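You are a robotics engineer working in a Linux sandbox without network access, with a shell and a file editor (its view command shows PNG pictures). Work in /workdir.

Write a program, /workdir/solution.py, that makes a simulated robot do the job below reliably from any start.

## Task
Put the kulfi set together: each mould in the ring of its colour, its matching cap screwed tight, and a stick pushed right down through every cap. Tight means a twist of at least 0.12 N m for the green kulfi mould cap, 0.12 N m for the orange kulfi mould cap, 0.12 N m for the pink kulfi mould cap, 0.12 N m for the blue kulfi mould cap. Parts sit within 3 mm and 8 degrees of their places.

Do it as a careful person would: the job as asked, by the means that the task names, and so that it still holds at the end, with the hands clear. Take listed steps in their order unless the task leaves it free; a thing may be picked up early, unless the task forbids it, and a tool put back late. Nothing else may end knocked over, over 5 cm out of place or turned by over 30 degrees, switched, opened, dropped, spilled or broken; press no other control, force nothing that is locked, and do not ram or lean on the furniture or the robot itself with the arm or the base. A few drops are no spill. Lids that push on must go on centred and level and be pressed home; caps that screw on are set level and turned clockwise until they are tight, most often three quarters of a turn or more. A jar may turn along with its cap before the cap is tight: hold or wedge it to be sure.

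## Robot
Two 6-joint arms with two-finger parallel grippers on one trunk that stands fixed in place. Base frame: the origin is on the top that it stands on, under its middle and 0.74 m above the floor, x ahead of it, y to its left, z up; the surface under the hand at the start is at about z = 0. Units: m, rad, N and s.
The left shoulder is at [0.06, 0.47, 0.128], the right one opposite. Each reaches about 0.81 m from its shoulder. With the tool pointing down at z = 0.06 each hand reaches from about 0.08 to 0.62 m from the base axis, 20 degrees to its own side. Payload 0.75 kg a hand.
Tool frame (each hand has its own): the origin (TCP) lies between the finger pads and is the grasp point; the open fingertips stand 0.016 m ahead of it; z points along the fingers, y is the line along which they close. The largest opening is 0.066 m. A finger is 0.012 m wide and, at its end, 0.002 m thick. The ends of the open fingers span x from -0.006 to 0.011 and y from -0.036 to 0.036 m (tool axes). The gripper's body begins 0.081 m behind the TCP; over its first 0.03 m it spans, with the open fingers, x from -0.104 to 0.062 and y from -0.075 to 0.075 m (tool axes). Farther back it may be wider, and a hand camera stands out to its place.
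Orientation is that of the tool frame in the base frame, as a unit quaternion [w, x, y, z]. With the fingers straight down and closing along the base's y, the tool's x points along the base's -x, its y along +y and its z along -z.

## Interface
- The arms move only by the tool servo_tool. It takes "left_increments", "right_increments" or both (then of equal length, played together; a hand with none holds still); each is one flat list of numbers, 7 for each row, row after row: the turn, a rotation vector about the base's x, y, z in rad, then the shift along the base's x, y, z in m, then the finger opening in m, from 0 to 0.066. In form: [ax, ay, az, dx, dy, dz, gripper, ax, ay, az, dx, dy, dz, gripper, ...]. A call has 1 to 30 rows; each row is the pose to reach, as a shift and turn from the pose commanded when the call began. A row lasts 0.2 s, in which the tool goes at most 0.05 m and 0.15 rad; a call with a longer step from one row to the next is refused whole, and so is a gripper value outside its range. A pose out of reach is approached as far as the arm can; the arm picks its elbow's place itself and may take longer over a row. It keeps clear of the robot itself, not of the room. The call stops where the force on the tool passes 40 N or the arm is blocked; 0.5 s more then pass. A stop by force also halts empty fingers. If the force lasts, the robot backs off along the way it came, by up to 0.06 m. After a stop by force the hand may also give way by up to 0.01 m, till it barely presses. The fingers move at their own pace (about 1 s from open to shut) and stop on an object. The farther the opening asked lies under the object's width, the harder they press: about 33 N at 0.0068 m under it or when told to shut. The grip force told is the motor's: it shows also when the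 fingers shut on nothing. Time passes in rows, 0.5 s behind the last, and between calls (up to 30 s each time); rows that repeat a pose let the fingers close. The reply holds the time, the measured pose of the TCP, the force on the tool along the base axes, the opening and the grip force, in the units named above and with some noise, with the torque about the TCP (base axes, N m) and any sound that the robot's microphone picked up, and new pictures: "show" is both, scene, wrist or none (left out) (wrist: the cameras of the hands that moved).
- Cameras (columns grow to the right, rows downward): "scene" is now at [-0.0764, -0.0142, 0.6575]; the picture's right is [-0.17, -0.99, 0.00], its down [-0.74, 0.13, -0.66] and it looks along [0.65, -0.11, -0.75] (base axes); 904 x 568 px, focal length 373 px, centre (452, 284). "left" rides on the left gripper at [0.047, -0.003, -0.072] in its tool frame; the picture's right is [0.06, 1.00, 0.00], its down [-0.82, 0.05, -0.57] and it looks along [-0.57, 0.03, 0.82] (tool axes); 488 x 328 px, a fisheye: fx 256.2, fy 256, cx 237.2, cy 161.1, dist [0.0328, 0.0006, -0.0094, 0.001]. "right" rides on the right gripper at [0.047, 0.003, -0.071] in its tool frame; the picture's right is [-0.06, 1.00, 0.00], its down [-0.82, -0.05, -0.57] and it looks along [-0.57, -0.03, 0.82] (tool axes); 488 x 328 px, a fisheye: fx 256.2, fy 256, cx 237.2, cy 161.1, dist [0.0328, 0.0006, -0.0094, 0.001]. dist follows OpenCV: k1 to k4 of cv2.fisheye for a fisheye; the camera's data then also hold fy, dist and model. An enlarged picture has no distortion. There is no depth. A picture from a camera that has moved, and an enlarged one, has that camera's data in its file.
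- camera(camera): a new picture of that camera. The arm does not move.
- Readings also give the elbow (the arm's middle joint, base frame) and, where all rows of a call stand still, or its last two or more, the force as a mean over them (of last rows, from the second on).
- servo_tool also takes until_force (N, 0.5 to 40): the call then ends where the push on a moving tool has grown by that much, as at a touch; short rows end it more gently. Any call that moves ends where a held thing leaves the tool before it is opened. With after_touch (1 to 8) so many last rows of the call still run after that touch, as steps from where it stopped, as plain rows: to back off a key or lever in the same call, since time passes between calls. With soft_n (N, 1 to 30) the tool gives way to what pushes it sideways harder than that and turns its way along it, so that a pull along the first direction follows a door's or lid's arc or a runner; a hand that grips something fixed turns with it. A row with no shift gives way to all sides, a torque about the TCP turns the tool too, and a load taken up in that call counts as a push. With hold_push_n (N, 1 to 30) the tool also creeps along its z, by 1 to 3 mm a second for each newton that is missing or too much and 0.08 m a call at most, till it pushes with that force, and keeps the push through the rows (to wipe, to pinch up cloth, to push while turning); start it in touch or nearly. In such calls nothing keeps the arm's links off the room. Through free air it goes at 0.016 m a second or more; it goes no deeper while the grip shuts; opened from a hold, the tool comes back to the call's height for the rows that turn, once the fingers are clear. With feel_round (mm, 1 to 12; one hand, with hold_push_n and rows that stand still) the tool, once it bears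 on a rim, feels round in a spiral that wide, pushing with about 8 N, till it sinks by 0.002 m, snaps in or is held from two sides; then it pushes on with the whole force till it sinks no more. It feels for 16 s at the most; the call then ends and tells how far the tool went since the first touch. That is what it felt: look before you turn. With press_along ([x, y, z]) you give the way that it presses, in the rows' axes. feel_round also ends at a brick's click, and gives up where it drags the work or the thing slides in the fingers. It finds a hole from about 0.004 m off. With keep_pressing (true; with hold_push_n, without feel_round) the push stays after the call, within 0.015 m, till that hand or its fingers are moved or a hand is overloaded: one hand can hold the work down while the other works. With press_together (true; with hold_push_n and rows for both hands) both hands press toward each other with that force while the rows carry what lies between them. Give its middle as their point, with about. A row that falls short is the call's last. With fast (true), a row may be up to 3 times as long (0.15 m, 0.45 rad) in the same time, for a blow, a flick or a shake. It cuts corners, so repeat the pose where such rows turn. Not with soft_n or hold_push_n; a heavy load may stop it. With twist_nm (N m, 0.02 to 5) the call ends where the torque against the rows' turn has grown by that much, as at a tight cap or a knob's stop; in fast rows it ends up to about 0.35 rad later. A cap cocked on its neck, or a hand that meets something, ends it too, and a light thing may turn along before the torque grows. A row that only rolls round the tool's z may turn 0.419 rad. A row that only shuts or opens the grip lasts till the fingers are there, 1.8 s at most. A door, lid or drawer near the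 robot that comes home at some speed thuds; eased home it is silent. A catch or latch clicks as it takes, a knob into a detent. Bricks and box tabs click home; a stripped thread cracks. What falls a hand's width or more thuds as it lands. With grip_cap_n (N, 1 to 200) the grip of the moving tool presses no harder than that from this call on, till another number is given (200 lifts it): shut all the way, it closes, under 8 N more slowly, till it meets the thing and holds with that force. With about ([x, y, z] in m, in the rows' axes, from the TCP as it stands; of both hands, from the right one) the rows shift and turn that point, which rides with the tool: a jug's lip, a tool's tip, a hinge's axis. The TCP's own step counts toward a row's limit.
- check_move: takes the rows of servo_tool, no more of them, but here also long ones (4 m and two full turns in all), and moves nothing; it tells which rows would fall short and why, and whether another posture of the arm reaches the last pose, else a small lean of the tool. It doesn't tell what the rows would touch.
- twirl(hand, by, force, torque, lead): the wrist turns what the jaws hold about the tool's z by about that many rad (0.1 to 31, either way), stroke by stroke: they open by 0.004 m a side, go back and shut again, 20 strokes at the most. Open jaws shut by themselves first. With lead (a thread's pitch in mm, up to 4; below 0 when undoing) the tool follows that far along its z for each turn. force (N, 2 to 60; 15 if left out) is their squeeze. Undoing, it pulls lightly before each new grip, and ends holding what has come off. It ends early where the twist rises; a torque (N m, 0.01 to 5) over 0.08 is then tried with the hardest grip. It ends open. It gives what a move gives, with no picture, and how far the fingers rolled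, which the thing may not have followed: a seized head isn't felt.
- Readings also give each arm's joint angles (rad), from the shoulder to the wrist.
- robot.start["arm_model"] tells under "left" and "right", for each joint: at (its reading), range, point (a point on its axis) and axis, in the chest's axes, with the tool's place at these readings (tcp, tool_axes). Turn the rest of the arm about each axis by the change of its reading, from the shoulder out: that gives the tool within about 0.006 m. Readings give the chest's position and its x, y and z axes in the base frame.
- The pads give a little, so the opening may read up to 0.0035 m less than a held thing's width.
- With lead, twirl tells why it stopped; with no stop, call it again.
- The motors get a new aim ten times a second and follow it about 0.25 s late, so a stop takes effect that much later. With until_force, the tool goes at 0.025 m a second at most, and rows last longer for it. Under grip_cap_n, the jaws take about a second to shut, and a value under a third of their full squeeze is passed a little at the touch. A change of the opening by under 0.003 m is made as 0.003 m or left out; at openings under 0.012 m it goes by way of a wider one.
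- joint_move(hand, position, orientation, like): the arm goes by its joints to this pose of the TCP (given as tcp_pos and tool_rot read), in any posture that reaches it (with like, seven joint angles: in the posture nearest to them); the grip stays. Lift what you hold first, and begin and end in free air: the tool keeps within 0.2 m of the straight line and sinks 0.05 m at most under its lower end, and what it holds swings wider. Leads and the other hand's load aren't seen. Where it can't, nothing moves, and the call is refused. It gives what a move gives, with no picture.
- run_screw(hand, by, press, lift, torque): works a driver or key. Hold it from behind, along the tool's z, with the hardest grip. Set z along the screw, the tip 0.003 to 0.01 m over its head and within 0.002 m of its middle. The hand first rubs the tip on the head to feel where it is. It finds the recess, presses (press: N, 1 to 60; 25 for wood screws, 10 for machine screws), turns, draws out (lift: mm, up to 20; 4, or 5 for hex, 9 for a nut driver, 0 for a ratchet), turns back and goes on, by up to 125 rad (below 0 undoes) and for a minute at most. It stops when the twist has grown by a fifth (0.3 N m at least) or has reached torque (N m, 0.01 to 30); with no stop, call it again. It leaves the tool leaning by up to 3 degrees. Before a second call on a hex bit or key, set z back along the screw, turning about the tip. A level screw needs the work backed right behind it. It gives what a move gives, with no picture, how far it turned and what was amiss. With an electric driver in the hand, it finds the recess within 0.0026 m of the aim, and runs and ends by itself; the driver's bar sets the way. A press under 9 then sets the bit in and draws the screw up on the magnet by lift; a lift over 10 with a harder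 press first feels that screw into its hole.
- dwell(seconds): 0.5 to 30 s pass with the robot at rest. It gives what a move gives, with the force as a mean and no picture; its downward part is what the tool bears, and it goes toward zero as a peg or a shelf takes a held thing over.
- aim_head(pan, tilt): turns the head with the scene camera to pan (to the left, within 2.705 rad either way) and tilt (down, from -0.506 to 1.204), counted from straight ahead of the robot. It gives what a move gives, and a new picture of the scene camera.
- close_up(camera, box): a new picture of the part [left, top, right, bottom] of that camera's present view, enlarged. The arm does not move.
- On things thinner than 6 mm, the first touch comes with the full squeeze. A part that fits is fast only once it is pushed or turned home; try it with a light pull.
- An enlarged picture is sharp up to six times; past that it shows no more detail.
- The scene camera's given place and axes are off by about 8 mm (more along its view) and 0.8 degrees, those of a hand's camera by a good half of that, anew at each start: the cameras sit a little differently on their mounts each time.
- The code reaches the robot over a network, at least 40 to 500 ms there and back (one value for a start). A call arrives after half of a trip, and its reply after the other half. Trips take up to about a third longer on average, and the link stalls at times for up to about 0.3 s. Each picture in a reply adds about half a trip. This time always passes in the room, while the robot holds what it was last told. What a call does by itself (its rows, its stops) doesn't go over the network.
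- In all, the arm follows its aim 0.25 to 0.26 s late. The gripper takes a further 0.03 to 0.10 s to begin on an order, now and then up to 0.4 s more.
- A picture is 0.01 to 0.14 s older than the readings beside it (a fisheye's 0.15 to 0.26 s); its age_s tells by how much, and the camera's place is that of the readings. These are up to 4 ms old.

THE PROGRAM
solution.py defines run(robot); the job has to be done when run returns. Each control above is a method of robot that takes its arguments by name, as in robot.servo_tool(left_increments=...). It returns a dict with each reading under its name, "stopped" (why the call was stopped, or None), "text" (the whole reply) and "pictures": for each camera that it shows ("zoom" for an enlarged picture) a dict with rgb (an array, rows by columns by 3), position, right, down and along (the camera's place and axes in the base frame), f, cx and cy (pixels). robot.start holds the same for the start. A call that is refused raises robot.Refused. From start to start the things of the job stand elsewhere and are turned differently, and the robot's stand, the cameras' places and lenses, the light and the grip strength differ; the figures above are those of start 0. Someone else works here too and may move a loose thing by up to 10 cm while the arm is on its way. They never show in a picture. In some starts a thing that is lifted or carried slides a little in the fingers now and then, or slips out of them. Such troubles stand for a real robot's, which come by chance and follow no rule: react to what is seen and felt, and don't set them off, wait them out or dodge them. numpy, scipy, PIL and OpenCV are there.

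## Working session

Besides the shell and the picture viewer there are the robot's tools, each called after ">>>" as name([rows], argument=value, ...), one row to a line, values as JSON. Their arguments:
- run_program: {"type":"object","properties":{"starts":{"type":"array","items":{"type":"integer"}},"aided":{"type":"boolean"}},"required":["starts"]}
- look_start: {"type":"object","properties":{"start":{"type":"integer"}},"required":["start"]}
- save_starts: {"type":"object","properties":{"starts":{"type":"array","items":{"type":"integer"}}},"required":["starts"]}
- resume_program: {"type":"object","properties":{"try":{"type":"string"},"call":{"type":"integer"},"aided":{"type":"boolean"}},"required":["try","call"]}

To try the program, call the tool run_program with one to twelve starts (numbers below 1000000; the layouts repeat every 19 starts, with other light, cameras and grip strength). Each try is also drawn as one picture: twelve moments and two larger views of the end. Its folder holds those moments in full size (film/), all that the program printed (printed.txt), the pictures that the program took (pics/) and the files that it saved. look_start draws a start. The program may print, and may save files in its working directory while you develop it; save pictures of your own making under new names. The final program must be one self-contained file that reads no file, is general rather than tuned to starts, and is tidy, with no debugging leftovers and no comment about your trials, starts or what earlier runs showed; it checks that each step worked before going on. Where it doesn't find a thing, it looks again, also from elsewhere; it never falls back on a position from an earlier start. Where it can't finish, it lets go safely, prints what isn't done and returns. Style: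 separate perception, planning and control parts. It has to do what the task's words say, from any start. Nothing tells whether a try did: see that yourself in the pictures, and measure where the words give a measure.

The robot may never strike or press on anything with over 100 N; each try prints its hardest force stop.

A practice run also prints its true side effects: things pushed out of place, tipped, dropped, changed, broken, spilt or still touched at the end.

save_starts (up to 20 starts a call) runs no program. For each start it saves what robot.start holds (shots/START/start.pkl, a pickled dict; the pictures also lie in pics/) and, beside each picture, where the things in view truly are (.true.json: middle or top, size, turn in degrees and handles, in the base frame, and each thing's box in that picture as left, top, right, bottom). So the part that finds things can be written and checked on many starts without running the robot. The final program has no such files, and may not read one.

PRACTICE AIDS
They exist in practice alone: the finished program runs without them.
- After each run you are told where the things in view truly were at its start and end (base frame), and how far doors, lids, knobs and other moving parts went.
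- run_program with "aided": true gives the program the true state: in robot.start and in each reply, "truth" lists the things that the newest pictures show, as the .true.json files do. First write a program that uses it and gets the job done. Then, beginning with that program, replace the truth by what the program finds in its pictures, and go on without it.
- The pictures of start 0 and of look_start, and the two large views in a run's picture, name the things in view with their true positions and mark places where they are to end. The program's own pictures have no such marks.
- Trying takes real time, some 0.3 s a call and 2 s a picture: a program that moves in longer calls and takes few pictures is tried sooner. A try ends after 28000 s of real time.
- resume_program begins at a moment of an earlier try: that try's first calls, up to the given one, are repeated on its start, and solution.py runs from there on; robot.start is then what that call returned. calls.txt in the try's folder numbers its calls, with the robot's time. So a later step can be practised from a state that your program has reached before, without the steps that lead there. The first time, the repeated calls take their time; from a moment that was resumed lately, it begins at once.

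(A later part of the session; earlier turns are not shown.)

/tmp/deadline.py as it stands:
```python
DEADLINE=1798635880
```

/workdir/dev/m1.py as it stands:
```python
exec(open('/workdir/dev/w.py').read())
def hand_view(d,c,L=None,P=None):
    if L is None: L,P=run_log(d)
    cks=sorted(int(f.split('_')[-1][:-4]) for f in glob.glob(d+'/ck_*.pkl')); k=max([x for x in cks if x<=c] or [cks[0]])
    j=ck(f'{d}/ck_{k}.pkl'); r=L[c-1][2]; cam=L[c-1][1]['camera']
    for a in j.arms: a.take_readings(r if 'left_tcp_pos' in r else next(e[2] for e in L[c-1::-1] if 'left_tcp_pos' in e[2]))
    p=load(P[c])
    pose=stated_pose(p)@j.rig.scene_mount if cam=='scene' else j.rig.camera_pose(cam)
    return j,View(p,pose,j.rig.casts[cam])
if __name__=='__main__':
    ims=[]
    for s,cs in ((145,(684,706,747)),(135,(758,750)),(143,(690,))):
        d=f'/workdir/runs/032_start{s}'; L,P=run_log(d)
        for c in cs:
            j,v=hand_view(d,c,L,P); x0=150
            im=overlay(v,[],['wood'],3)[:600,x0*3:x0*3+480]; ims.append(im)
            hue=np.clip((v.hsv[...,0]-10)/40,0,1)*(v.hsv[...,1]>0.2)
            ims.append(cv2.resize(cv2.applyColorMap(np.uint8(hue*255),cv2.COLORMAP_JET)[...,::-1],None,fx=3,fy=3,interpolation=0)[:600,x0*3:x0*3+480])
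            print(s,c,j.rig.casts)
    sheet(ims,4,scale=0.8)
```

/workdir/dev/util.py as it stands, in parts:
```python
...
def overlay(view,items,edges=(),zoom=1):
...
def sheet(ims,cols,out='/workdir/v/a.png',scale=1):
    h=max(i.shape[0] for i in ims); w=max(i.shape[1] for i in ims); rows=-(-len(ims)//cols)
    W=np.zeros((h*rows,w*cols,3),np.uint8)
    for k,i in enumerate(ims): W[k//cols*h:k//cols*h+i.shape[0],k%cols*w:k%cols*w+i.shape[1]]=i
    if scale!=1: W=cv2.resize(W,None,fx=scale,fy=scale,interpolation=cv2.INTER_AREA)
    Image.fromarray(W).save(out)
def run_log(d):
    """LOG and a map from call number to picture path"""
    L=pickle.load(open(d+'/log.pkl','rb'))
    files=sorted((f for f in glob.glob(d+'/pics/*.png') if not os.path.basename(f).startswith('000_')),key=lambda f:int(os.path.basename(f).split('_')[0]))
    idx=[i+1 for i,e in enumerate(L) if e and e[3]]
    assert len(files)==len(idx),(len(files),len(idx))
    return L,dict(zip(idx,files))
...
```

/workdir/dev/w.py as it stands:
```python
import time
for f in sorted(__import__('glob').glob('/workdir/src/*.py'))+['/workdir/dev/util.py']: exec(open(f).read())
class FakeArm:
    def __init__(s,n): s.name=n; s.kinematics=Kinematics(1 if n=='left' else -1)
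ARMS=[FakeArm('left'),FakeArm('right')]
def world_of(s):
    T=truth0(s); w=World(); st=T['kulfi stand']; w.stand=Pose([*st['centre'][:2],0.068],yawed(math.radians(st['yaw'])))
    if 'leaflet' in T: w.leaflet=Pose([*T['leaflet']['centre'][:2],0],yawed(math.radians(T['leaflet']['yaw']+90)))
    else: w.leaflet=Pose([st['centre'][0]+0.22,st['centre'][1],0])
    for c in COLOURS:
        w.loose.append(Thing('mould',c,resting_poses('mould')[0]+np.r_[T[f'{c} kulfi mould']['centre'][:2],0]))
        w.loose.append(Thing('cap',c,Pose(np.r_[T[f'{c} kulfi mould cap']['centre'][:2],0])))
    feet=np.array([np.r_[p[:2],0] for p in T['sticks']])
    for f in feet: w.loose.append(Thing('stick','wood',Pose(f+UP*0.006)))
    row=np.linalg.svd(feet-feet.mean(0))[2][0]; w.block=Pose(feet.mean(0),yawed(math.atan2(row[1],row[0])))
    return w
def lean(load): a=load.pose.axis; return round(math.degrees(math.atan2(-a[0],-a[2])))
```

```bash
cd /workdir; cp dev/solution_batch4.py solution.py; for s in 147 150 157 159 162 164; do echo "=== $s"; grep -E "STAGE|Setback|CRASH|Not done|OK2|NO moved|TIGHT|DRAG|servo_tool|L[0-9]+,|stack .*None" runs/034_start$s/printed.txt | sed -E "s/'(ws|.c)\^[-0-9,]*',? ?//g; s/ leaflet.*//; s/; the commanded.*//" | cut -c1-150 | uniq | head -48; done
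```

```text
=== 147
STAGE {'green': 'own', 'orange': 'between', 'pink': 'other'}
#56 DRAG orange [-17.3  10.   -0. ]
#84 STAGE lay
#107 STAGE stood up again
#157 STAGE lay
#178 STAGE stood up again
#223 STAGE lay
#244 STAGE stood up again
=== 150
STAGE {'green': 'other', 'orange': 'other', 'pink': 'own'}
#68 STAGE lay
#77 parts ['gmL150,157', 'omv449,216', 'pmv416,296', 'bmv442,-380', ] done 0 fitted 0
#90 STAGE set down on the stand other green mould [383.1 -14.   68. ] 0.0
#101 parts ['gmL381,-17', 'omv449,216', 'pmv416,296', 'bmv442,-380', ] done 0 fitted 0
Setback: the stand is not where it was
#196 STAGE lay
#217 STAGE stood up again
#263 STAGE lay
#284 STAGE stood up again
=== 157
STAGE {'green': 'other', 'orange': 'own', 'pink': 'other'}
#64 STAGE lay
#85 STAGE stood up again
#131 STAGE lay
#152 STAGE stood up again
#197 STAGE lay
#218 STAGE stood up again
=== 159
STAGE {'green': 'other', 'orange': 'between', 'pink': 'other'}
#68 STAGE lay
#77 parts ['gmL185,172', 'omv465,212', 'pmv432,338', 'bmv547,-325', ] done 0 fitted 0
#89 STAGE set down on the stand other green mould [354.6 -10.4  68. ] 0.0
#100 parts ['gmL351,-11', 'omv465,212', 'pmv432,338', 'bmv547,-325', ] done 0 fitted 0
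Setback: the stand is not where it was
#214 STAGE lay
#236 STAGE stood up again
#284 STAGE lay
#293 parts ['pmL90,-45', 'bmv547,-325', ] done 2 fitted 2
#305 STAGE no way to set down on the stand
=== 162
STAGE {'green': 'own', 'orange': 'own', 'pink': 'other'}
#69 STAGE lay
#94 STAGE stood up again
#147 STAGE lay
#172 STAGE stood up again
#222 STAGE lay
#247 STAGE stood up again
=== 164
STAGE {'green': 'between', 'orange': 'between', 'pink': 'own'}
#64 STAGE lay
#73 parts ['gmL424,28', 'omv329,261', 'pmv274,385', 'bmv416,-283', ] done 0 fitted 0
#73 TIGHT left green mould Spot(height=0.09, depth=0.008, width=0.043) tool lean 22.9 at [424.4  28.1  23.5]
#78   see green mould OK2 moved [-17.4  -2.8  17.1] turn 33.4 sup1 0.09 share 0.99 err ([-3.4, -3.6, -3.7], 'tilt', 45.2, 134)
Setback: there is no way to get the green mould to its ring
#85 parts ['gmL424,28', 'omv329,261', 'pmv274,385', 'bmv416,-283', ] done 0 fitted 0
#85 TIGHT left green mould Spot(height=0.09, depth=0.008, width=0.043) tool lean 22.7 at [424.4  28.1  23.4]
#89   see green mould OK2 moved [-17.4  -2.6  17.3] turn 34.2 sup1 0.08 share 1.00 err ([-3.4, -3.4, -3.6], 'tilt', 44.9, 134)
Setback: there is no way to get the green mould to its ring
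#96 parts ['gmL424,28', 'omv329,261', 'pmv274,385', 'bmv416,-283', ] done 0 fitted 0
#109 STAGE lay
#118 parts ['gmL424,28', 'omv369,-65', 'pmv274,385', 'bmv416,-283', ] done 0 fitted 0
#130 STAGE stood up again
#162 parts ['gmL424,28', 'pmv274,385', 'bmv416,-283', ] done 1 fitted 1
#174 STAGE lay
#187 parts ['gmL424,28', 'bmv416,-283', ] done 1 fitted 1
#199 parts ['gmL424,28', 'bmv416,-284', 'pmL334,-113'] done 1 fitted 1
#199 TIGHT right pink mould Spot(height=0.09, depth=0.008, width=0.043) tool lean 7.8 at [ 334.1 -113.3   19.7]
#213 STAGE set down on the stand own pink mould [248.4 -42.3  68. ] 0.0
#226   stack pink None
#231 parts ['gmL424,28', 'bmv416,-284', ] done 1 fitted 1
#273 parts ['gmL424,28', 'bmv416,-283', ] done 1 fitted 1
Setback: no mould for the pink ring is to be seen
#276   stack pink None
#281 parts ['gmL424,28', 'bmv416,-284', ] done 1 fitted 1
#323 parts ['gmL424,27', 'bmv416,-284', ] done 1 fitted 1
Setback: no mould for the pink ring is to be seen
#326   stack pink None
#331 parts ['gmL424,28', 'bmv416,-283', ] done 1 fitted 1
#380   stack pink None
#385 parts ['gmL424,28', ] done 2 fitted 2
```

```bash
cd /workdir && for s in 150 159; do grep -B16 -A3 "Setback: the stand" runs/034_start$s/printed.txt | grep -v "stack" | cut -c1-170; echo; done; grep -A3 "DRAG" runs/034_start147/printed.txt | cut -c1-120 | head; grep " stand " runs/034_start147/printed.txt | head -3
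```

```text
#97 checkpoint 97
#100   stand [375.9 -53.3  68. ] -100.3
#101 parts ['ws^225,-28', 'ws^222,-136', 'ws^222,-100', 'ws^224,-63', 'gmL381,-17', 'gc^243,213', 'omv449,216', 'oc^183,-375', 'pmv416,296', 'pc^231,-209', 'bmv442,-380',
#105   see green mould OK moved [ 1.1  3.6 -4.1] turn 10.9 sup1 0.16 share 0.99 err ([-2.1, 1.4, -1.5], 'tilt', 79.8, 80)
#108   see green mould OK moved [ 0.1 -0.6 -0. ] turn 0.9 sup1 0.17 share 0.99 err ([-1.9, 0.8, -1.6], 'tilt', 79.0, 80)
#111 grasped right green mould pad [ 2.1  0.  -0.5] lean (44.9, 0.1) gap 0.0418 q [0.81 0.38 1.64 0.53 0.69 2.2 ] lead [  3.5 -22.1  -3.5   1.9  -1.9  -3.2] est [11.8 -7.
#114   see green mould OK moved [ 0.2  0.1 -1. ] turn 2.0 sup1 0.12 share 0.99 err ([-2.5, 0.6, -3.6], 'tilt', 79.8, 80)
#114   in hand right green mould pad [ 1.1 -0.5  0.9] lean (46.3, -1.3) gap 0.0418
#118   see green mould OK moved [-0.2 -0.4 -0.2] turn 6.7 sup1 0.11 share 0.97 err ([-1.5, 3.3, -0.2], 'tilt', 6.2, 1)
#118   in hand right green mould pad [-0.5  0.   3.2] lean (53.0, -0.3) gap 0.0418
#118   ring green NO shift [0. 0. 0.] sup 0.000 0.0 0 0.0
#118 (setback in) fit_mould sight_ring ['fit_mould', 'seat_mould', 'sight_ring']
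Setback: the stand is not where it was
#118 withdraw
#125   see green mould OK moved [0.5 0.2 1. ] turn 3.4 sup1 0.13 share 0.99 err ([3.7, 0.6, -1.6], 'tilt', 37.3, 34)
#125   in hand right green mould pad [-0.2 -0.3  1.1] lean (49.7, -1.1) gap 0.0418

#96 checkpoint 96
#99   stand [354.2 -50.4  68. ] -90.7
#100 parts ['ws^222,-42', 'ws^233,-149', 'ws^226,-77', 'ws^229,-113', 'gmL351,-11', 'gc^378,211', 'omv465,212', 'oc^311,-397', 'pmv432,338', 'pc^206,-263', 'bmv547,-325',
#104   see green mould OK moved [ 1.   2.6 -4.2] turn 5.8 sup1 0.17 share 0.99 err ([4.7, 5.8, -1.9], 'tilt', 78.9, 80)
#107   see green mould OK moved [ 0.3 -0.2  0.3] turn 0.3 sup1 0.17 share 0.99 err ([5.0, 5.5, -1.7], 'tilt', 78.6, 80)
#109 grasped right green mould pad [2.3 0.1 0.4] lean (44.9, 0.3) gap 0.0426 q [0.84 0.37 1.65 0.57 0.73 2.08] lead [  5.8 -10.6 -11.5   2.3   0.6   2.7] est [ -2.6 -12.6
#112   see green mould OK moved [-0.5 -1.3 -1.4] turn 0.5 sup1 0.14 share 0.99 err ([4.3, 4.9, -3.7], 'tilt', 77.7, 80)
#112   in hand right green mould pad [ 0.5 -0.1  0.7] lean (44.7, 0.7) gap 0.0426
#116   see green mould OK moved [-0.1  0.1  1.1] turn 5.2 sup1 0.12 share 0.98 err ([6.5, 7.3, -0.3], 'tilt', 5.2, 2)
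#116   in hand right green mould pad [-2.  -0.   1.8] lean (49.8, 0.5) gap 0.0426
#116   ring green NO shift [0. 0. 0.] sup 0.000 0.0 0 0.0
#116 (setback in) fit_mould sight_ring ['fit_mould', 'seat_mould', 'sight_ring']
Setback: the stand is not where it was
#116 withdraw
#123   see green mould OK moved [-0.  -0.2  0.4] turn 0.7 sup1 0.15 share 0.99 err ([7.7, 7.2, 0.0], 'tilt', 36.2, 34)
#123   in hand right green mould pad [-1.8 -0.2  1.2] lean (49.1, 0.5) gap 0.0426

#56 DRAG orange [-17.3  10.   -0. ]
#60   ring orange OK shift [ 2.  -0.2  0.2] sup 0.708 48.0 48 0.0
#70 checkpoint 70
#71   stand [ 373. -104.   68.] -96.1
#55   stand [ 387.9 -110.4   68. ] -97.3
#71   stand [ 373. -104.   68.] -96.1
#92   stand [ 373. -104.   68.] -96.1
```

```bash
cd /workdir && python - <<'EOF'
import glob,re
from collections import defaultdict
D=defaultdict(list)
for f in sorted(glob.glob('runs/02[6-9]*/printed.txt')+glob.glob('runs/03*/printed.txt')):
    prev=''
    for l in open(f):
        m=re.match(r'#(\d+)   ring \w+ (OK|NO) shift .* sup (\S+)',l); p=re.match(r'#(\d+)   in hand \w+ \w+ mould pad .* lean \((\S+),',prev)
        if m and p and m[1]==p[1]: D[5*round(float(p[2])/5)].append((m[2],float(m[3])))
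        prev=l
for k in sorted(D): print(k,len(D[k]),'NO',sum(a=='NO' for a,_ in D[k]),'sup min %.2f med %.2f'%(min(s for _,s in D[k]),sorted(s for _,s in D[k])[len(D[k])//2]))
EOF
cat > dev/r6.py <<'EOF'
exec(open('/workdir/dev/m1.py').read().split("if __name__")[0])
d='/workdir/runs/034_start164'; L,P=run_log(d); ims=[]
for c in (78,231):
    j,v=hand_view(d,c,L,P); ims.append(cv2.resize(overlay(v,[],[],2),(976,656)))
sheet(ims,2)
EOF
python dev/r6.py
```

```text
-35 1 NO 0 sup min 0.40 med 0.40
0 113 NO 0 sup min 0.17 med 0.28
5 22 NO 0 sup min 0.19 med 0.27
10 25 NO 0 sup min 0.15 med 0.26
15 2 NO 0 sup min 0.18 med 0.41
20 3 NO 0 sup min 0.09 med 0.11
25 5 NO 0 sup min 0.10 med 0.13
30 1 NO 0 sup min 0.33 med 0.33
50 1 NO 1 sup min 0.00 med 0.00
55 1 NO 1 sup min 0.00 med 0.00
```

View /workdir/v/a.png

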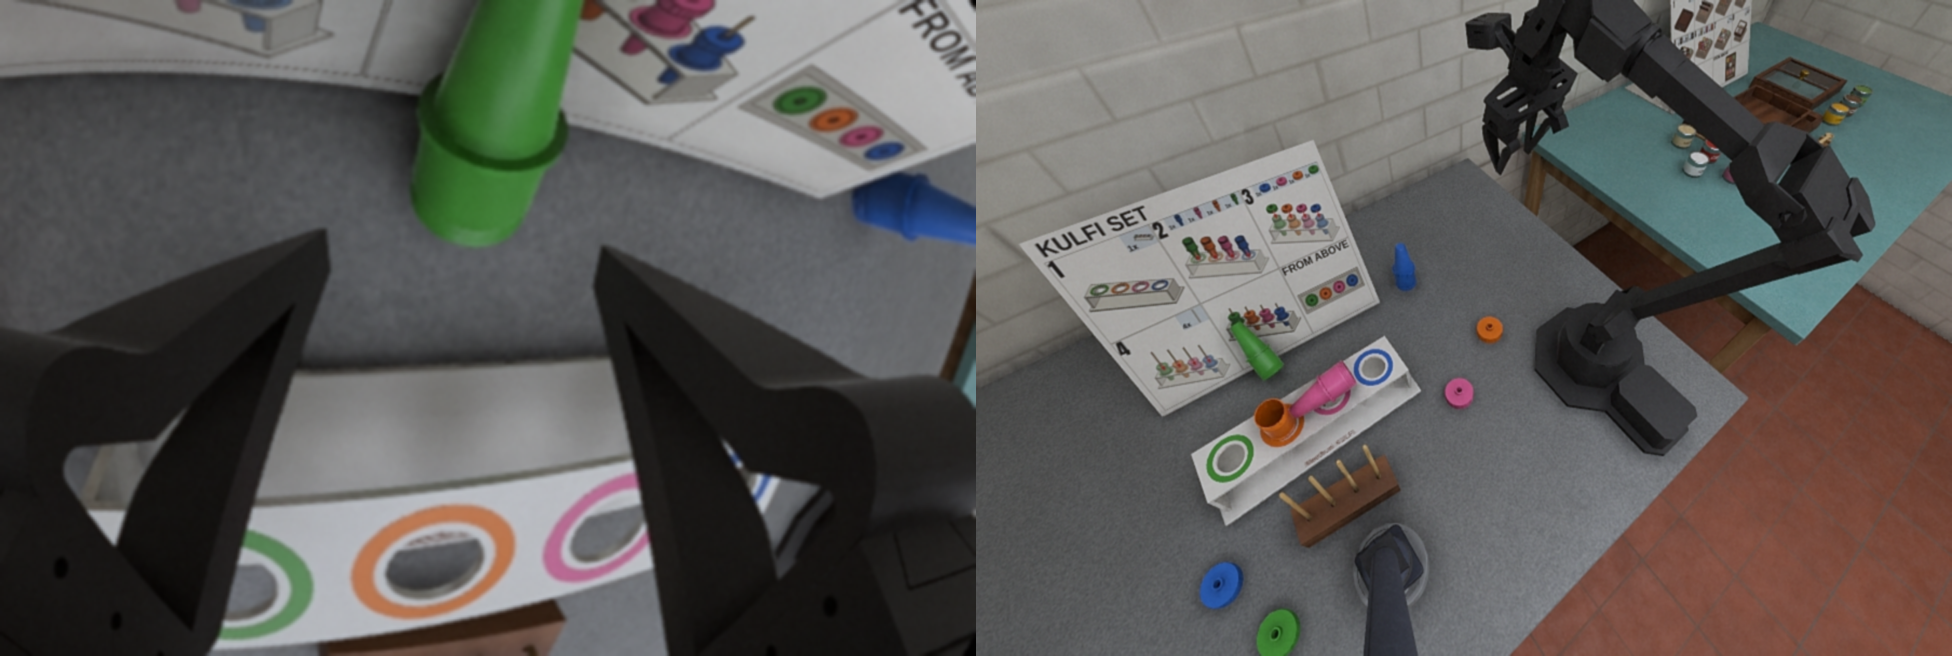

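```bash
cd /workdir && ls src dev && wc -l src/* && cat mk.sh batch.sh
```

```text
dev:
a1.py
a2.py
a3.py
a4.py
audit.py
b1.py
c1.py
c2.py
c3.py
c4.py
c5.py
c6.py
c7.py
cal.pkl
collect.py
cx.py
d1.py
ds.py
e1.py
e10.py
e11.py
e12.py
e13.py
e14.py
e15.py
e2.py
e3.py
e4.py
e5.py
e6.py
e7.py
e8.py
e9.py
ed.py
f1.py
f2.py
f3.py
f4.py
g1.py
g2.py
g3.py
g4.py
h1.py
h2.py
h3.py
h4.py
hook.py
k1.py
k2.py
k3.py
k4.py
k5.py
k6.py
k7.py
k8.py
k9.py
kin.py
lib0.py
lib1.py
m1.py
map_body.py
mc.py
mc2.py
off.py
q1.py
q2.py
q3.py
q4.py
r1.py
r2.py
r3.py
r4.py
r5.py
r6.py
replay.py
s.py
slips.py
solution_batch4.py
stats.py
t1.py
t2.py
util.py
vis0.py
w.py

src:
10_geometry.py
20_view.py
30_find.py
35_calibrate.py
40_kinematics.py
50_plans.py
60_control.py
70_job.py
90_run.py
   165 src/10_geometry.py
   220 src/20_view.py
   313 src/30_find.py
    41 src/35_calibrate.py
   261 src/40_kinematics.py
   310 src/50_plans.py
   224 src/60_control.py
   585 src/70_job.py
    14 src/90_run.py
  2133 total
#!/bin/bash
# usage: mk.sh [dev files...]  -> solution.py
cd /workdir; cat src/*.py "$@" > solution.py; python -m py_compile solution.py && wc -l solution.py
#!/bin/bash
# usage: batch.sh minutes [dev files] -> solution.py with logging and a wall-clock limit
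cd /workdir; m=$1; shift; echo "DEADLINE=$(( $(date +%s) + m*60 ))" > /tmp/deadline.py; ./mk.sh dev/hook.py /tmp/deadline.py "$@"
```

```bash
cd /workdir && cat src/10_geometry.py src/20_view.py
```

```text
import contextlib
import copy
import itertools
import math
from collections import Counter, namedtuple

import cv2
import numpy as np
from scipy.ndimage import map_coordinates
from scipy.optimize import least_squares
from scipy.spatial.transform import Rotation

# ======================================================================================
# Geometry and the measures of the set (metres, radians, newtons)
# ======================================================================================

X, Y, UP = np.eye(3)
LEVEL = X + Y
KINDS, COLOURS = ("mould", "cap", "stick"), ("green", "orange", "pink", "blue")
HUES = {"green": 112, "orange": 25, "pink": 333, "blue": 218, "wood": 36}


def turn(vector):
    return Rotation.from_rotvec(vector).as_matrix()


def turn_vector(matrix):
    return Rotation.from_matrix(matrix).as_rotvec()


def unit(v):
    return v / (np.linalg.norm(v, axis=-1, keepdims=True) + 1e-12)


def length(v):
    return float(np.linalg.norm(v))


def angle(a, b):
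    return math.acos(np.clip(unit(a) @ unit(b), -1, 1))


def heading(v):
    return math.atan2(v[1], v[0])


def swing(a, b):
    """The shortest turn that takes direction a to direction b."""
    normal = np.cross(unit(a), unit(b))
    if length(normal) < 1e-6:
        normal = np.cross(a, Y if abs(unit(a)[1]) < 0.9 else X)
    return turn(unit(normal) * angle(a, b))


class Pose:
    """A place p and an orientation R."""

    def __init__(self, p=(0, 0, 0), R=np.eye(3)):
        self.p, self.R = np.array(p, float), np.array(R, float)

    def __matmul__(self, other):
        if isinstance(other, Pose):
            return Pose(self.p + self.R @ other.p, self.R @ other.R)
        return np.asarray(other) @ self.R.T + self.p

    def __add__(self, shift):
        return Pose(self.p + shift, self.R)

    @property
    def axis(self):
        return self.R[:, 2]

    def inverse(self):
        return Pose(-self.R.T @ self.p, self.R.T)

    def nudged(self, step):
        """Shifted by step[:3] and turned about its own origin by step[3:]."""
        return Pose(self.p + step[:3], turn(step[3:]) @ self.R)

    def step_to(self, other):
        return np.r_[other.p - self.p, turn_vector(other.R @ self.R.T)]


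def yawed(yaw, pitch=0.0, roll=0.0):
    """A turn about z, then about the new y, then about the new z."""
    (a, b), (c, d), (e, f) = ((math.cos(t), math.sin(t)) for t in (yaw, pitch, roll))
    return np.array([[a * c * e - b * f, -a * c * f - b * e, a * d],
                     [b * c * e + a * f, a * e - b * c * f, b * d],
                     [-d * e, d * f, c]])


def along(point, axis):
    """The pose at a point whose z lies along the axis and whose y is level."""
    return Pose(point, yawed(heading(axis), angle(axis, UP)))


# A solid of revolution is a list of cone pieces (radius, height, radius, height) along its z.
# Each part's origin is at its lower end, and its z points up, as it sits in the finished set.
MOULD = [(0.0098, 0, 0.0189, 0.058), (0.0235, 0.058, 0.0235, 0.0608), (0.0213, 0.0608, 0.0213, 0.0917),
         (0.0219, 0.0917, 0.0219, 0.102)]
CAP = [(0.0257, 0, 0.0257, 0.0135), (0.0257, 0.0135, 0.025, 0.0142), (0.0071, 0.0142, 0.0071, 0.0205)]
STICK_LENGTH = 0.145
STICK = [(0.003, 0, 0.003, STICK_LENGTH)]
SOLIDS = {"mould": MOULD, "cap": CAP, "stick": STICK}
BULK = {"mould": 0.059, "cap": 0.008, "stick": 0.0725}
HOME_HEIGHT = {"mould": 0.010, "cap": 0.101, "stick": 0.013}
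STICK_DEPTH = 0.1085
CAP_TOP, BOSS_TOP, BOSS_HOLE, MOUTH, MOUTH_HOLE = 0.0142, 0.0205, 0.005, 0.102, 0.0203
RING, RING_HOLE = [(0.0325, 0, 0.0325, 0)], [(0.0247, 0, 0.0247, 0)]
STAND_TOP, STAND_GYRATION, RING_PITCH, RING_SLACK, STICK_TOP = 0.068, 0.11, 0.08, 0.012, 0.151
STAND_HALF_SIDES, BLOCK_SIDES = (0.167, 0.042), (0.15, 0.052)
LEAFLET_WIDTH, LEAFLET_HEIGHT, LEAFLET_FOOT = 0.42, 0.265, 0.0965
TABLE = np.array([[-0.1, -0.66], [0.75, 0.62]])


def ring_offset(colour):
    return X * RING_PITCH * (COLOURS.index(colour) - 1.5)


def resting_poses(kind):
    """The ways in which a part can rest on the table, the usual one first."""
    if kind == "cap":
        return [Pose(), Pose(UP * 0.0205, yawed(0, math.pi))]
    height, slope = {"mould": (0.0235, 0.1), "stick": (0.003, 0)}[kind]
    lying = [Pose(UP * height, yawed(yaw, math.pi / 2 - slope)) @ Pose(-UP * BULK[kind])
             for yaw in np.arange(12) * math.pi / 6]
    return lying if kind == "stick" else [Pose(UP * 0.102, yawed(0, math.pi))] + lying


def on_table(points):
    return np.all((points[..., :2] > TABLE[0]) & (points[..., :2] < TABLE[1]), axis=-1)


class Setback(Exception):
    """A step did not go as planned; the message says what was seen or felt."""


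class Displaced(Setback):
    """A part was found in another pose than was planned for; that pose has been noted."""


class Thing:
    """A mould, a cap or a stick."""

    def __init__(self, kind, colour, pose, solid=None):
        self.kind, self.colour, self.pose, self.solid = kind, colour, pose, solid or SOLIDS[kind]
        self.tight = False

    def __str__(self):
        return self.kind if self.kind == "stick" else f"{self.colour} {self.kind}"

    @property
    def middle(self):
        return self.pose @ (UP * BULK[self.kind])

    @property
    def lying(self):
        return abs(self.pose.axis[2]) < 0.6

    def at(self, pose):
        return Thing(self.kind, self.colour, pose, self.solid)

    def serves(self, kind, colour):
        """Whether this is such a part for the ring of that colour; any stick will do."""
        return self.kind == kind and self.colour in (colour, "wood")

# ======================================================================================
# Perception: cameras, outlines and model fits
# ======================================================================================


def squared_up(axes):
    u, _, vt = np.linalg.svd(np.array(axes).T)
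    return u @ vt


def stated_pose(picture):
    return Pose(picture["position"], squared_up([picture["right"], picture["down"], picture["along"]]))


class View:
    """A white-balanced picture together with the model of the camera that took it."""

    def __init__(self, picture, pose, cast=1.0):
        self.pose = pose
        self.rgb = cv2.GaussianBlur((picture["rgb"] / 255.0 / cast).astype(np.float32), (0, 0), 0.7)
        self.hsv = cv2.cvtColor(self.rgb, cv2.COLOR_RGB2HSV)
        self.size = np.array(self.rgb.shape[1::-1])
        self.focal = np.array([picture["f"], picture.get("fy", picture["f"])])
        self.centre = np.array([picture["cx"], picture["cy"]]) - 0.5
        self.fisheye = np.array(picture["dist"]) if picture.get("model") == "fisheye" else None
        self._edges = {}

    def _bend(self, t):
        return t * (1 + sum(k * t ** (2 * i + 2) for i, k in enumerate(self.fisheye)))

    def project(self, points):
        c = self.pose.inverse() @ points
        if self.fisheye is None:
            flat = c[..., :2] / np.maximum(c[..., 2:], 1e-3)
        else:
            off_axis = np.arctan2(np.linalg.norm(c[..., :2], axis=-1, keepdims=True), c[..., 2:])
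            flat = unit(c[..., :2]) * self._bend(np.minimum(off_axis, 1.5))
        return flat * self.focal + self.centre

    def rays(self, pixels):
        flat = (np.asarray(pixels, float) - self.centre) / self.focal
        if self.fisheye is None:
            rays = np.concatenate([flat, np.ones_like(flat[..., :1])], -1)
        else:
            t = radius = np.linalg.norm(flat, axis=-1, keepdims=True)
            for _ in range(6):
                t = t - (self._bend(t) - radius)
            rays = np.concatenate([unit(flat) * np.sin(t), np.cos(t)], -1)
        return unit(rays) @ self.pose.R.T

    def on_level(self, pixels, z):
        """Where the rays through these pixels meet the level z (far away if they don't)."""
        rays = self.rays(pixels)
        return self.pose.p + rays * (z - self.pose.p[2]) / np.minimum(rays[..., 2:], -1e-3)

    def shows(self, points, margin=0):
        pixels = self.project(points)
        return np.all((pixels >= margin) & (pixels <= self.size - 1 - margin), axis=-1)

    def box_around(self, points):
        """The part of the picture to enlarge so as to see these points."""
        pixels = np.clip(self.project(points), 0, self.size)
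        shape = self.size if self.fisheye is None else np.full(2, self.size[1])
        size = shape * np.clip(((np.ptp(pixels, axis=0) + 12) / shape).max(), 0.2, 1)
        corner = np.clip((pixels.min(0) + pixels.max(0) - size) / 2, 0, self.size - size)
        return [int(v) for v in (*corner, *(corner + size))]

    def mask(self, colour):
        hue, saturation, value = np.moveaxis(self.hsv, -1, 0)
        off = np.abs((hue - HUES[colour] + 180) % 360 - 180)
        spread, least, most = {"green": (35, 0.25, 1), "orange": (16, 0.56, 1), "pink": (20, 0.27, 1),
                               "blue": (20, 0.33, 1), "wood": (9, 0.24, 0.6)}[colour]
        chosen = (off < spread) & (saturation > least) & (saturation <= most) & (saturation * value > 0.07)
        return cv2.morphologyEx(chosen.astype(np.uint8), cv2.MORPH_OPEN, np.ones((2, 2), np.uint8))

    def edges(self, colour):
        """Rays through the borders of a colour's patches, and the outward normals there."""
        if colour not in self._edges:
            self._edges[colour] = self._find_edges(colour)
        return self._edges[colour]

    def _find_edges(self, colour):
        pixels, normals = [np.zeros((0, 2))], [np.zeros((0, 2))]
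        for contour in cv2.findContours(self.mask(colour), cv2.RETR_LIST, cv2.CHAIN_APPROX_NONE)[0]:
            line = contour[:, 0].astype(float)
            if len(line) >= 16:
                tangent = unit(np.roll(line, -3, 0) - np.roll(line, 3, 0))
                pixels.append(line)
                normals.append(tangent[:, ::-1] * [-1, 1])
        pixels, normals = np.concatenate(pixels), np.concatenate(normals)
        inside = np.all((pixels > 3) & (pixels < self.size - 4), axis=1)
        pixels, normals = pixels[inside][:30000], normals[inside][:30000]
        if len(pixels):
            pixels = self._sharpen(colour, pixels, normals)
        rays = self.rays(pixels)
        return rays, unit(self.rays(pixels + normals) - rays)

    def _sharpen(self, colour, pixels, normals):
        """Move edge pixels to where the colour's strength falls fastest."""
        pure = cv2.cvtColor(np.float32([[[HUES[colour], 1, 1]]]), cv2.COLOR_HSV2RGB)[0, 0]
        strength = self.rgb @ (pure - pure.mean())
        steps = np.arange(-3, 4.5, 0.5)
        probes = (pixels[:, None] + normals[:, None] * steps[:, None]).astype(np.float32)
        profile = cv2.remap(strength, probes[..., 0], probes[..., 1], cv2.INTER_LINEAR)
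        fall = np.maximum(-np.diff(profile, axis=1), 0)
        weight = np.maximum(fall - 0.5 * fall.max(1, keepdims=True), 0) + 1e-9
        return pixels + normals * (weight @ (steps[1:] - 0.25) / weight.sum(1))[:, None]

    def silhouette(self, solid, pose):
        picture = np.zeros(self.size[::-1], np.uint8)
        for piece in solid:
            pixels = np.clip(self.project(pose @ rim_points([piece])), -2000, 3000)
            cv2.fillConvexPoly(picture, cv2.convexHull(np.int32(pixels * 8)), 1, shift=3)
        return picture


def rim_points(solid, count=24):
    a = np.linspace(0, 2 * math.pi, count, endpoint=False)
    circle = np.stack([np.cos(a), np.sin(a), 0 * a], -1)
    return np.concatenate([circle * r + UP * h for r, h in np.reshape(solid, (-1, 2))])


def outline_gap(eye, rays, solid, pose):
    """How far rays pass outside a solid's outline, with the outline's normal and point there."""
    axis, index = pose.axis, np.arange(len(rays))
    cos = rays @ axis
    upward = unit(axis - cos[:, None] * rays + 1e-9)
    sideways = np.cross(rays, upward)
    sideways *= np.where(sideways @ (eye - pose.p) < 0, -1, 1)[:, None]
    u, v, sin, cos = (a[:, None] for a in (sideways @ (eye - pose.p), upward @ (eye - pose.p), upward @ axis, cos))
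    gaps, normals, points = [], [], []
    for r0, h0, r1, h1 in solid:
        bearing = np.zeros(len(rays))
        for span in math.pi / 2 / 6.0 ** np.arange(4):
            tried = bearing[:, None] + span * np.linspace(-1, 1, 13)
            nu, nv = np.cos(tried), np.sin(tried)
            width = np.hypot(nu, cos * nv)
            gap = u * nu + v * nv - np.maximum(h0 * sin * nv + r0 * width, h1 * sin * nv + r1 * width)
            bearing = tried[index, gap.argmax(1)]
        normal = sideways * np.cos(bearing)[:, None] + upward * np.sin(bearing)[:, None]
        radial, tangent = unit(normal - np.outer(normal @ axis, axis)), np.cross(rays, normal)
        first, edge = pose.p + h0 * axis + r0 * radial, (h1 - h0) * axis + (r1 - r0) * radial
        share = ((eye - first) * tangent).sum(1) / ((edge * tangent).sum(1) + 1e-12)
        gaps.append(gap.max(1))
        normals.append(normal)
        points.append(first + np.clip(share, 0, 1)[:, None] * edge)
    nearest = np.argmin(gaps, 0)
    return tuple(np.array(a)[nearest, index] for a in (gaps, normals, points))


class Part:
    """A solid of one colour within a rigid model; a hole has the colour outside it."""

    def __init__(self, colour, solid, place=Pose(), hole=False):
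        self.colour, self.solid, self.place, self.sign = colour, solid, place, -1 if hole else 1

    def misfit(self, view, rays, outward, pose):
        gap, normal, point = outline_gap(view.pose.p, rays, self.solid, pose @ self.place)
        facing = self.sign * (normal * outward).sum(1) > 0.6
        return np.where(facing, gap, 1.0), normal, point


class Fit:
    """Fits a rigid model of coloured parts to the colour edges in a view.

    `loose` gives the spread of the guess in shift and turn along `axes`; `gate` how far from
    the guessed outline an edge may lie. `support` is the matched length of outline.
    """

    def __init__(self, view, parts, guess, loose, gate, axes=np.eye(3)):
        self.pose, self.support, self.information = guess, 0.0, np.zeros((6, 6))
        sets = [edges for part in parts for edges in self._nearby(view, part, gate)]
        if not sets:
            return
        fine = max(0.0003, min(pixel for *_, pixel, _ in sets))
        both = np.kron(np.eye(2), axes)
        prior = both / np.square(loose) @ both.T
        for scale in np.r_[np.geomspace(max(gate, fine), fine, 9), fine, fine, fine]:
            information, pull, self.support = np.zeros((6, 6)), np.zeros(6), 0.0
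            for part, rays, outward, pixel, stride in sets:
                gap, normal, point = part.misfit(view, rays, outward, self.pose)
                width = 2 * max(scale, pixel)
                weight = np.maximum(1 - (gap / width) ** 2, 0) ** 2
                self.support += (np.abs(gap) < width / 2).sum() * pixel * stride
                slope = np.c_[normal, np.cross(point - self.pose.p, normal)]
                weighted = slope.T * weight * min(1.0, pixel * stride / 0.002) / (width / 4) ** 2
                information += weighted @ slope
                pull += weighted @ gap
            step = np.linalg.solve(information + prior, pull + prior @ self.pose.step_to(guess))
            self.pose, self.information = self.pose.nudged(step), information

    def _nearby(self, view, part, gate):
        rays, outward = view.edges(part.colour)
        rims = self.pose @ part.place @ rim_points(part.solid, 4)
        middle = rims.mean(0)
        miss = np.linalg.norm(np.cross(rays, middle - view.pose.p), axis=1)
        near = np.flatnonzero(miss < np.linalg.norm(rims - middle, axis=1).max() + 2 * gate)
        stride = 1 + len(near) // 400
        near = near[::stride]
        if len(near) > 5:
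            yield part, rays[near], outward[near], length(middle - view.pose.p) / view.focal[0], stride


def spread(shift, height, tilt, spin=1e-3):
    return np.array([shift, shift, height, tilt, tilt, spin])


def stand_parts(origin=0.0):
    places = {colour: Pose(ring_offset(colour) - origin) for colour in COLOURS}
    return [Part(c, solid, places[c], solid is RING_HOLE) for c in COLOURS for solid in (RING, RING_HOLE)]


def colour_cast(picture):
    """The tint that a camera gives to the grey of the table and the white of the stand."""
    pixels = picture["rgb"][::3, ::3].reshape(-1, 3) + 1.0
    level = pixels.mean(1)
    pixels = pixels[(level > 0.6 * np.median(level)) & (pixels.max(1) < 245)]
    return np.median(pixels / pixels.mean(1, keepdims=True), 0)
```

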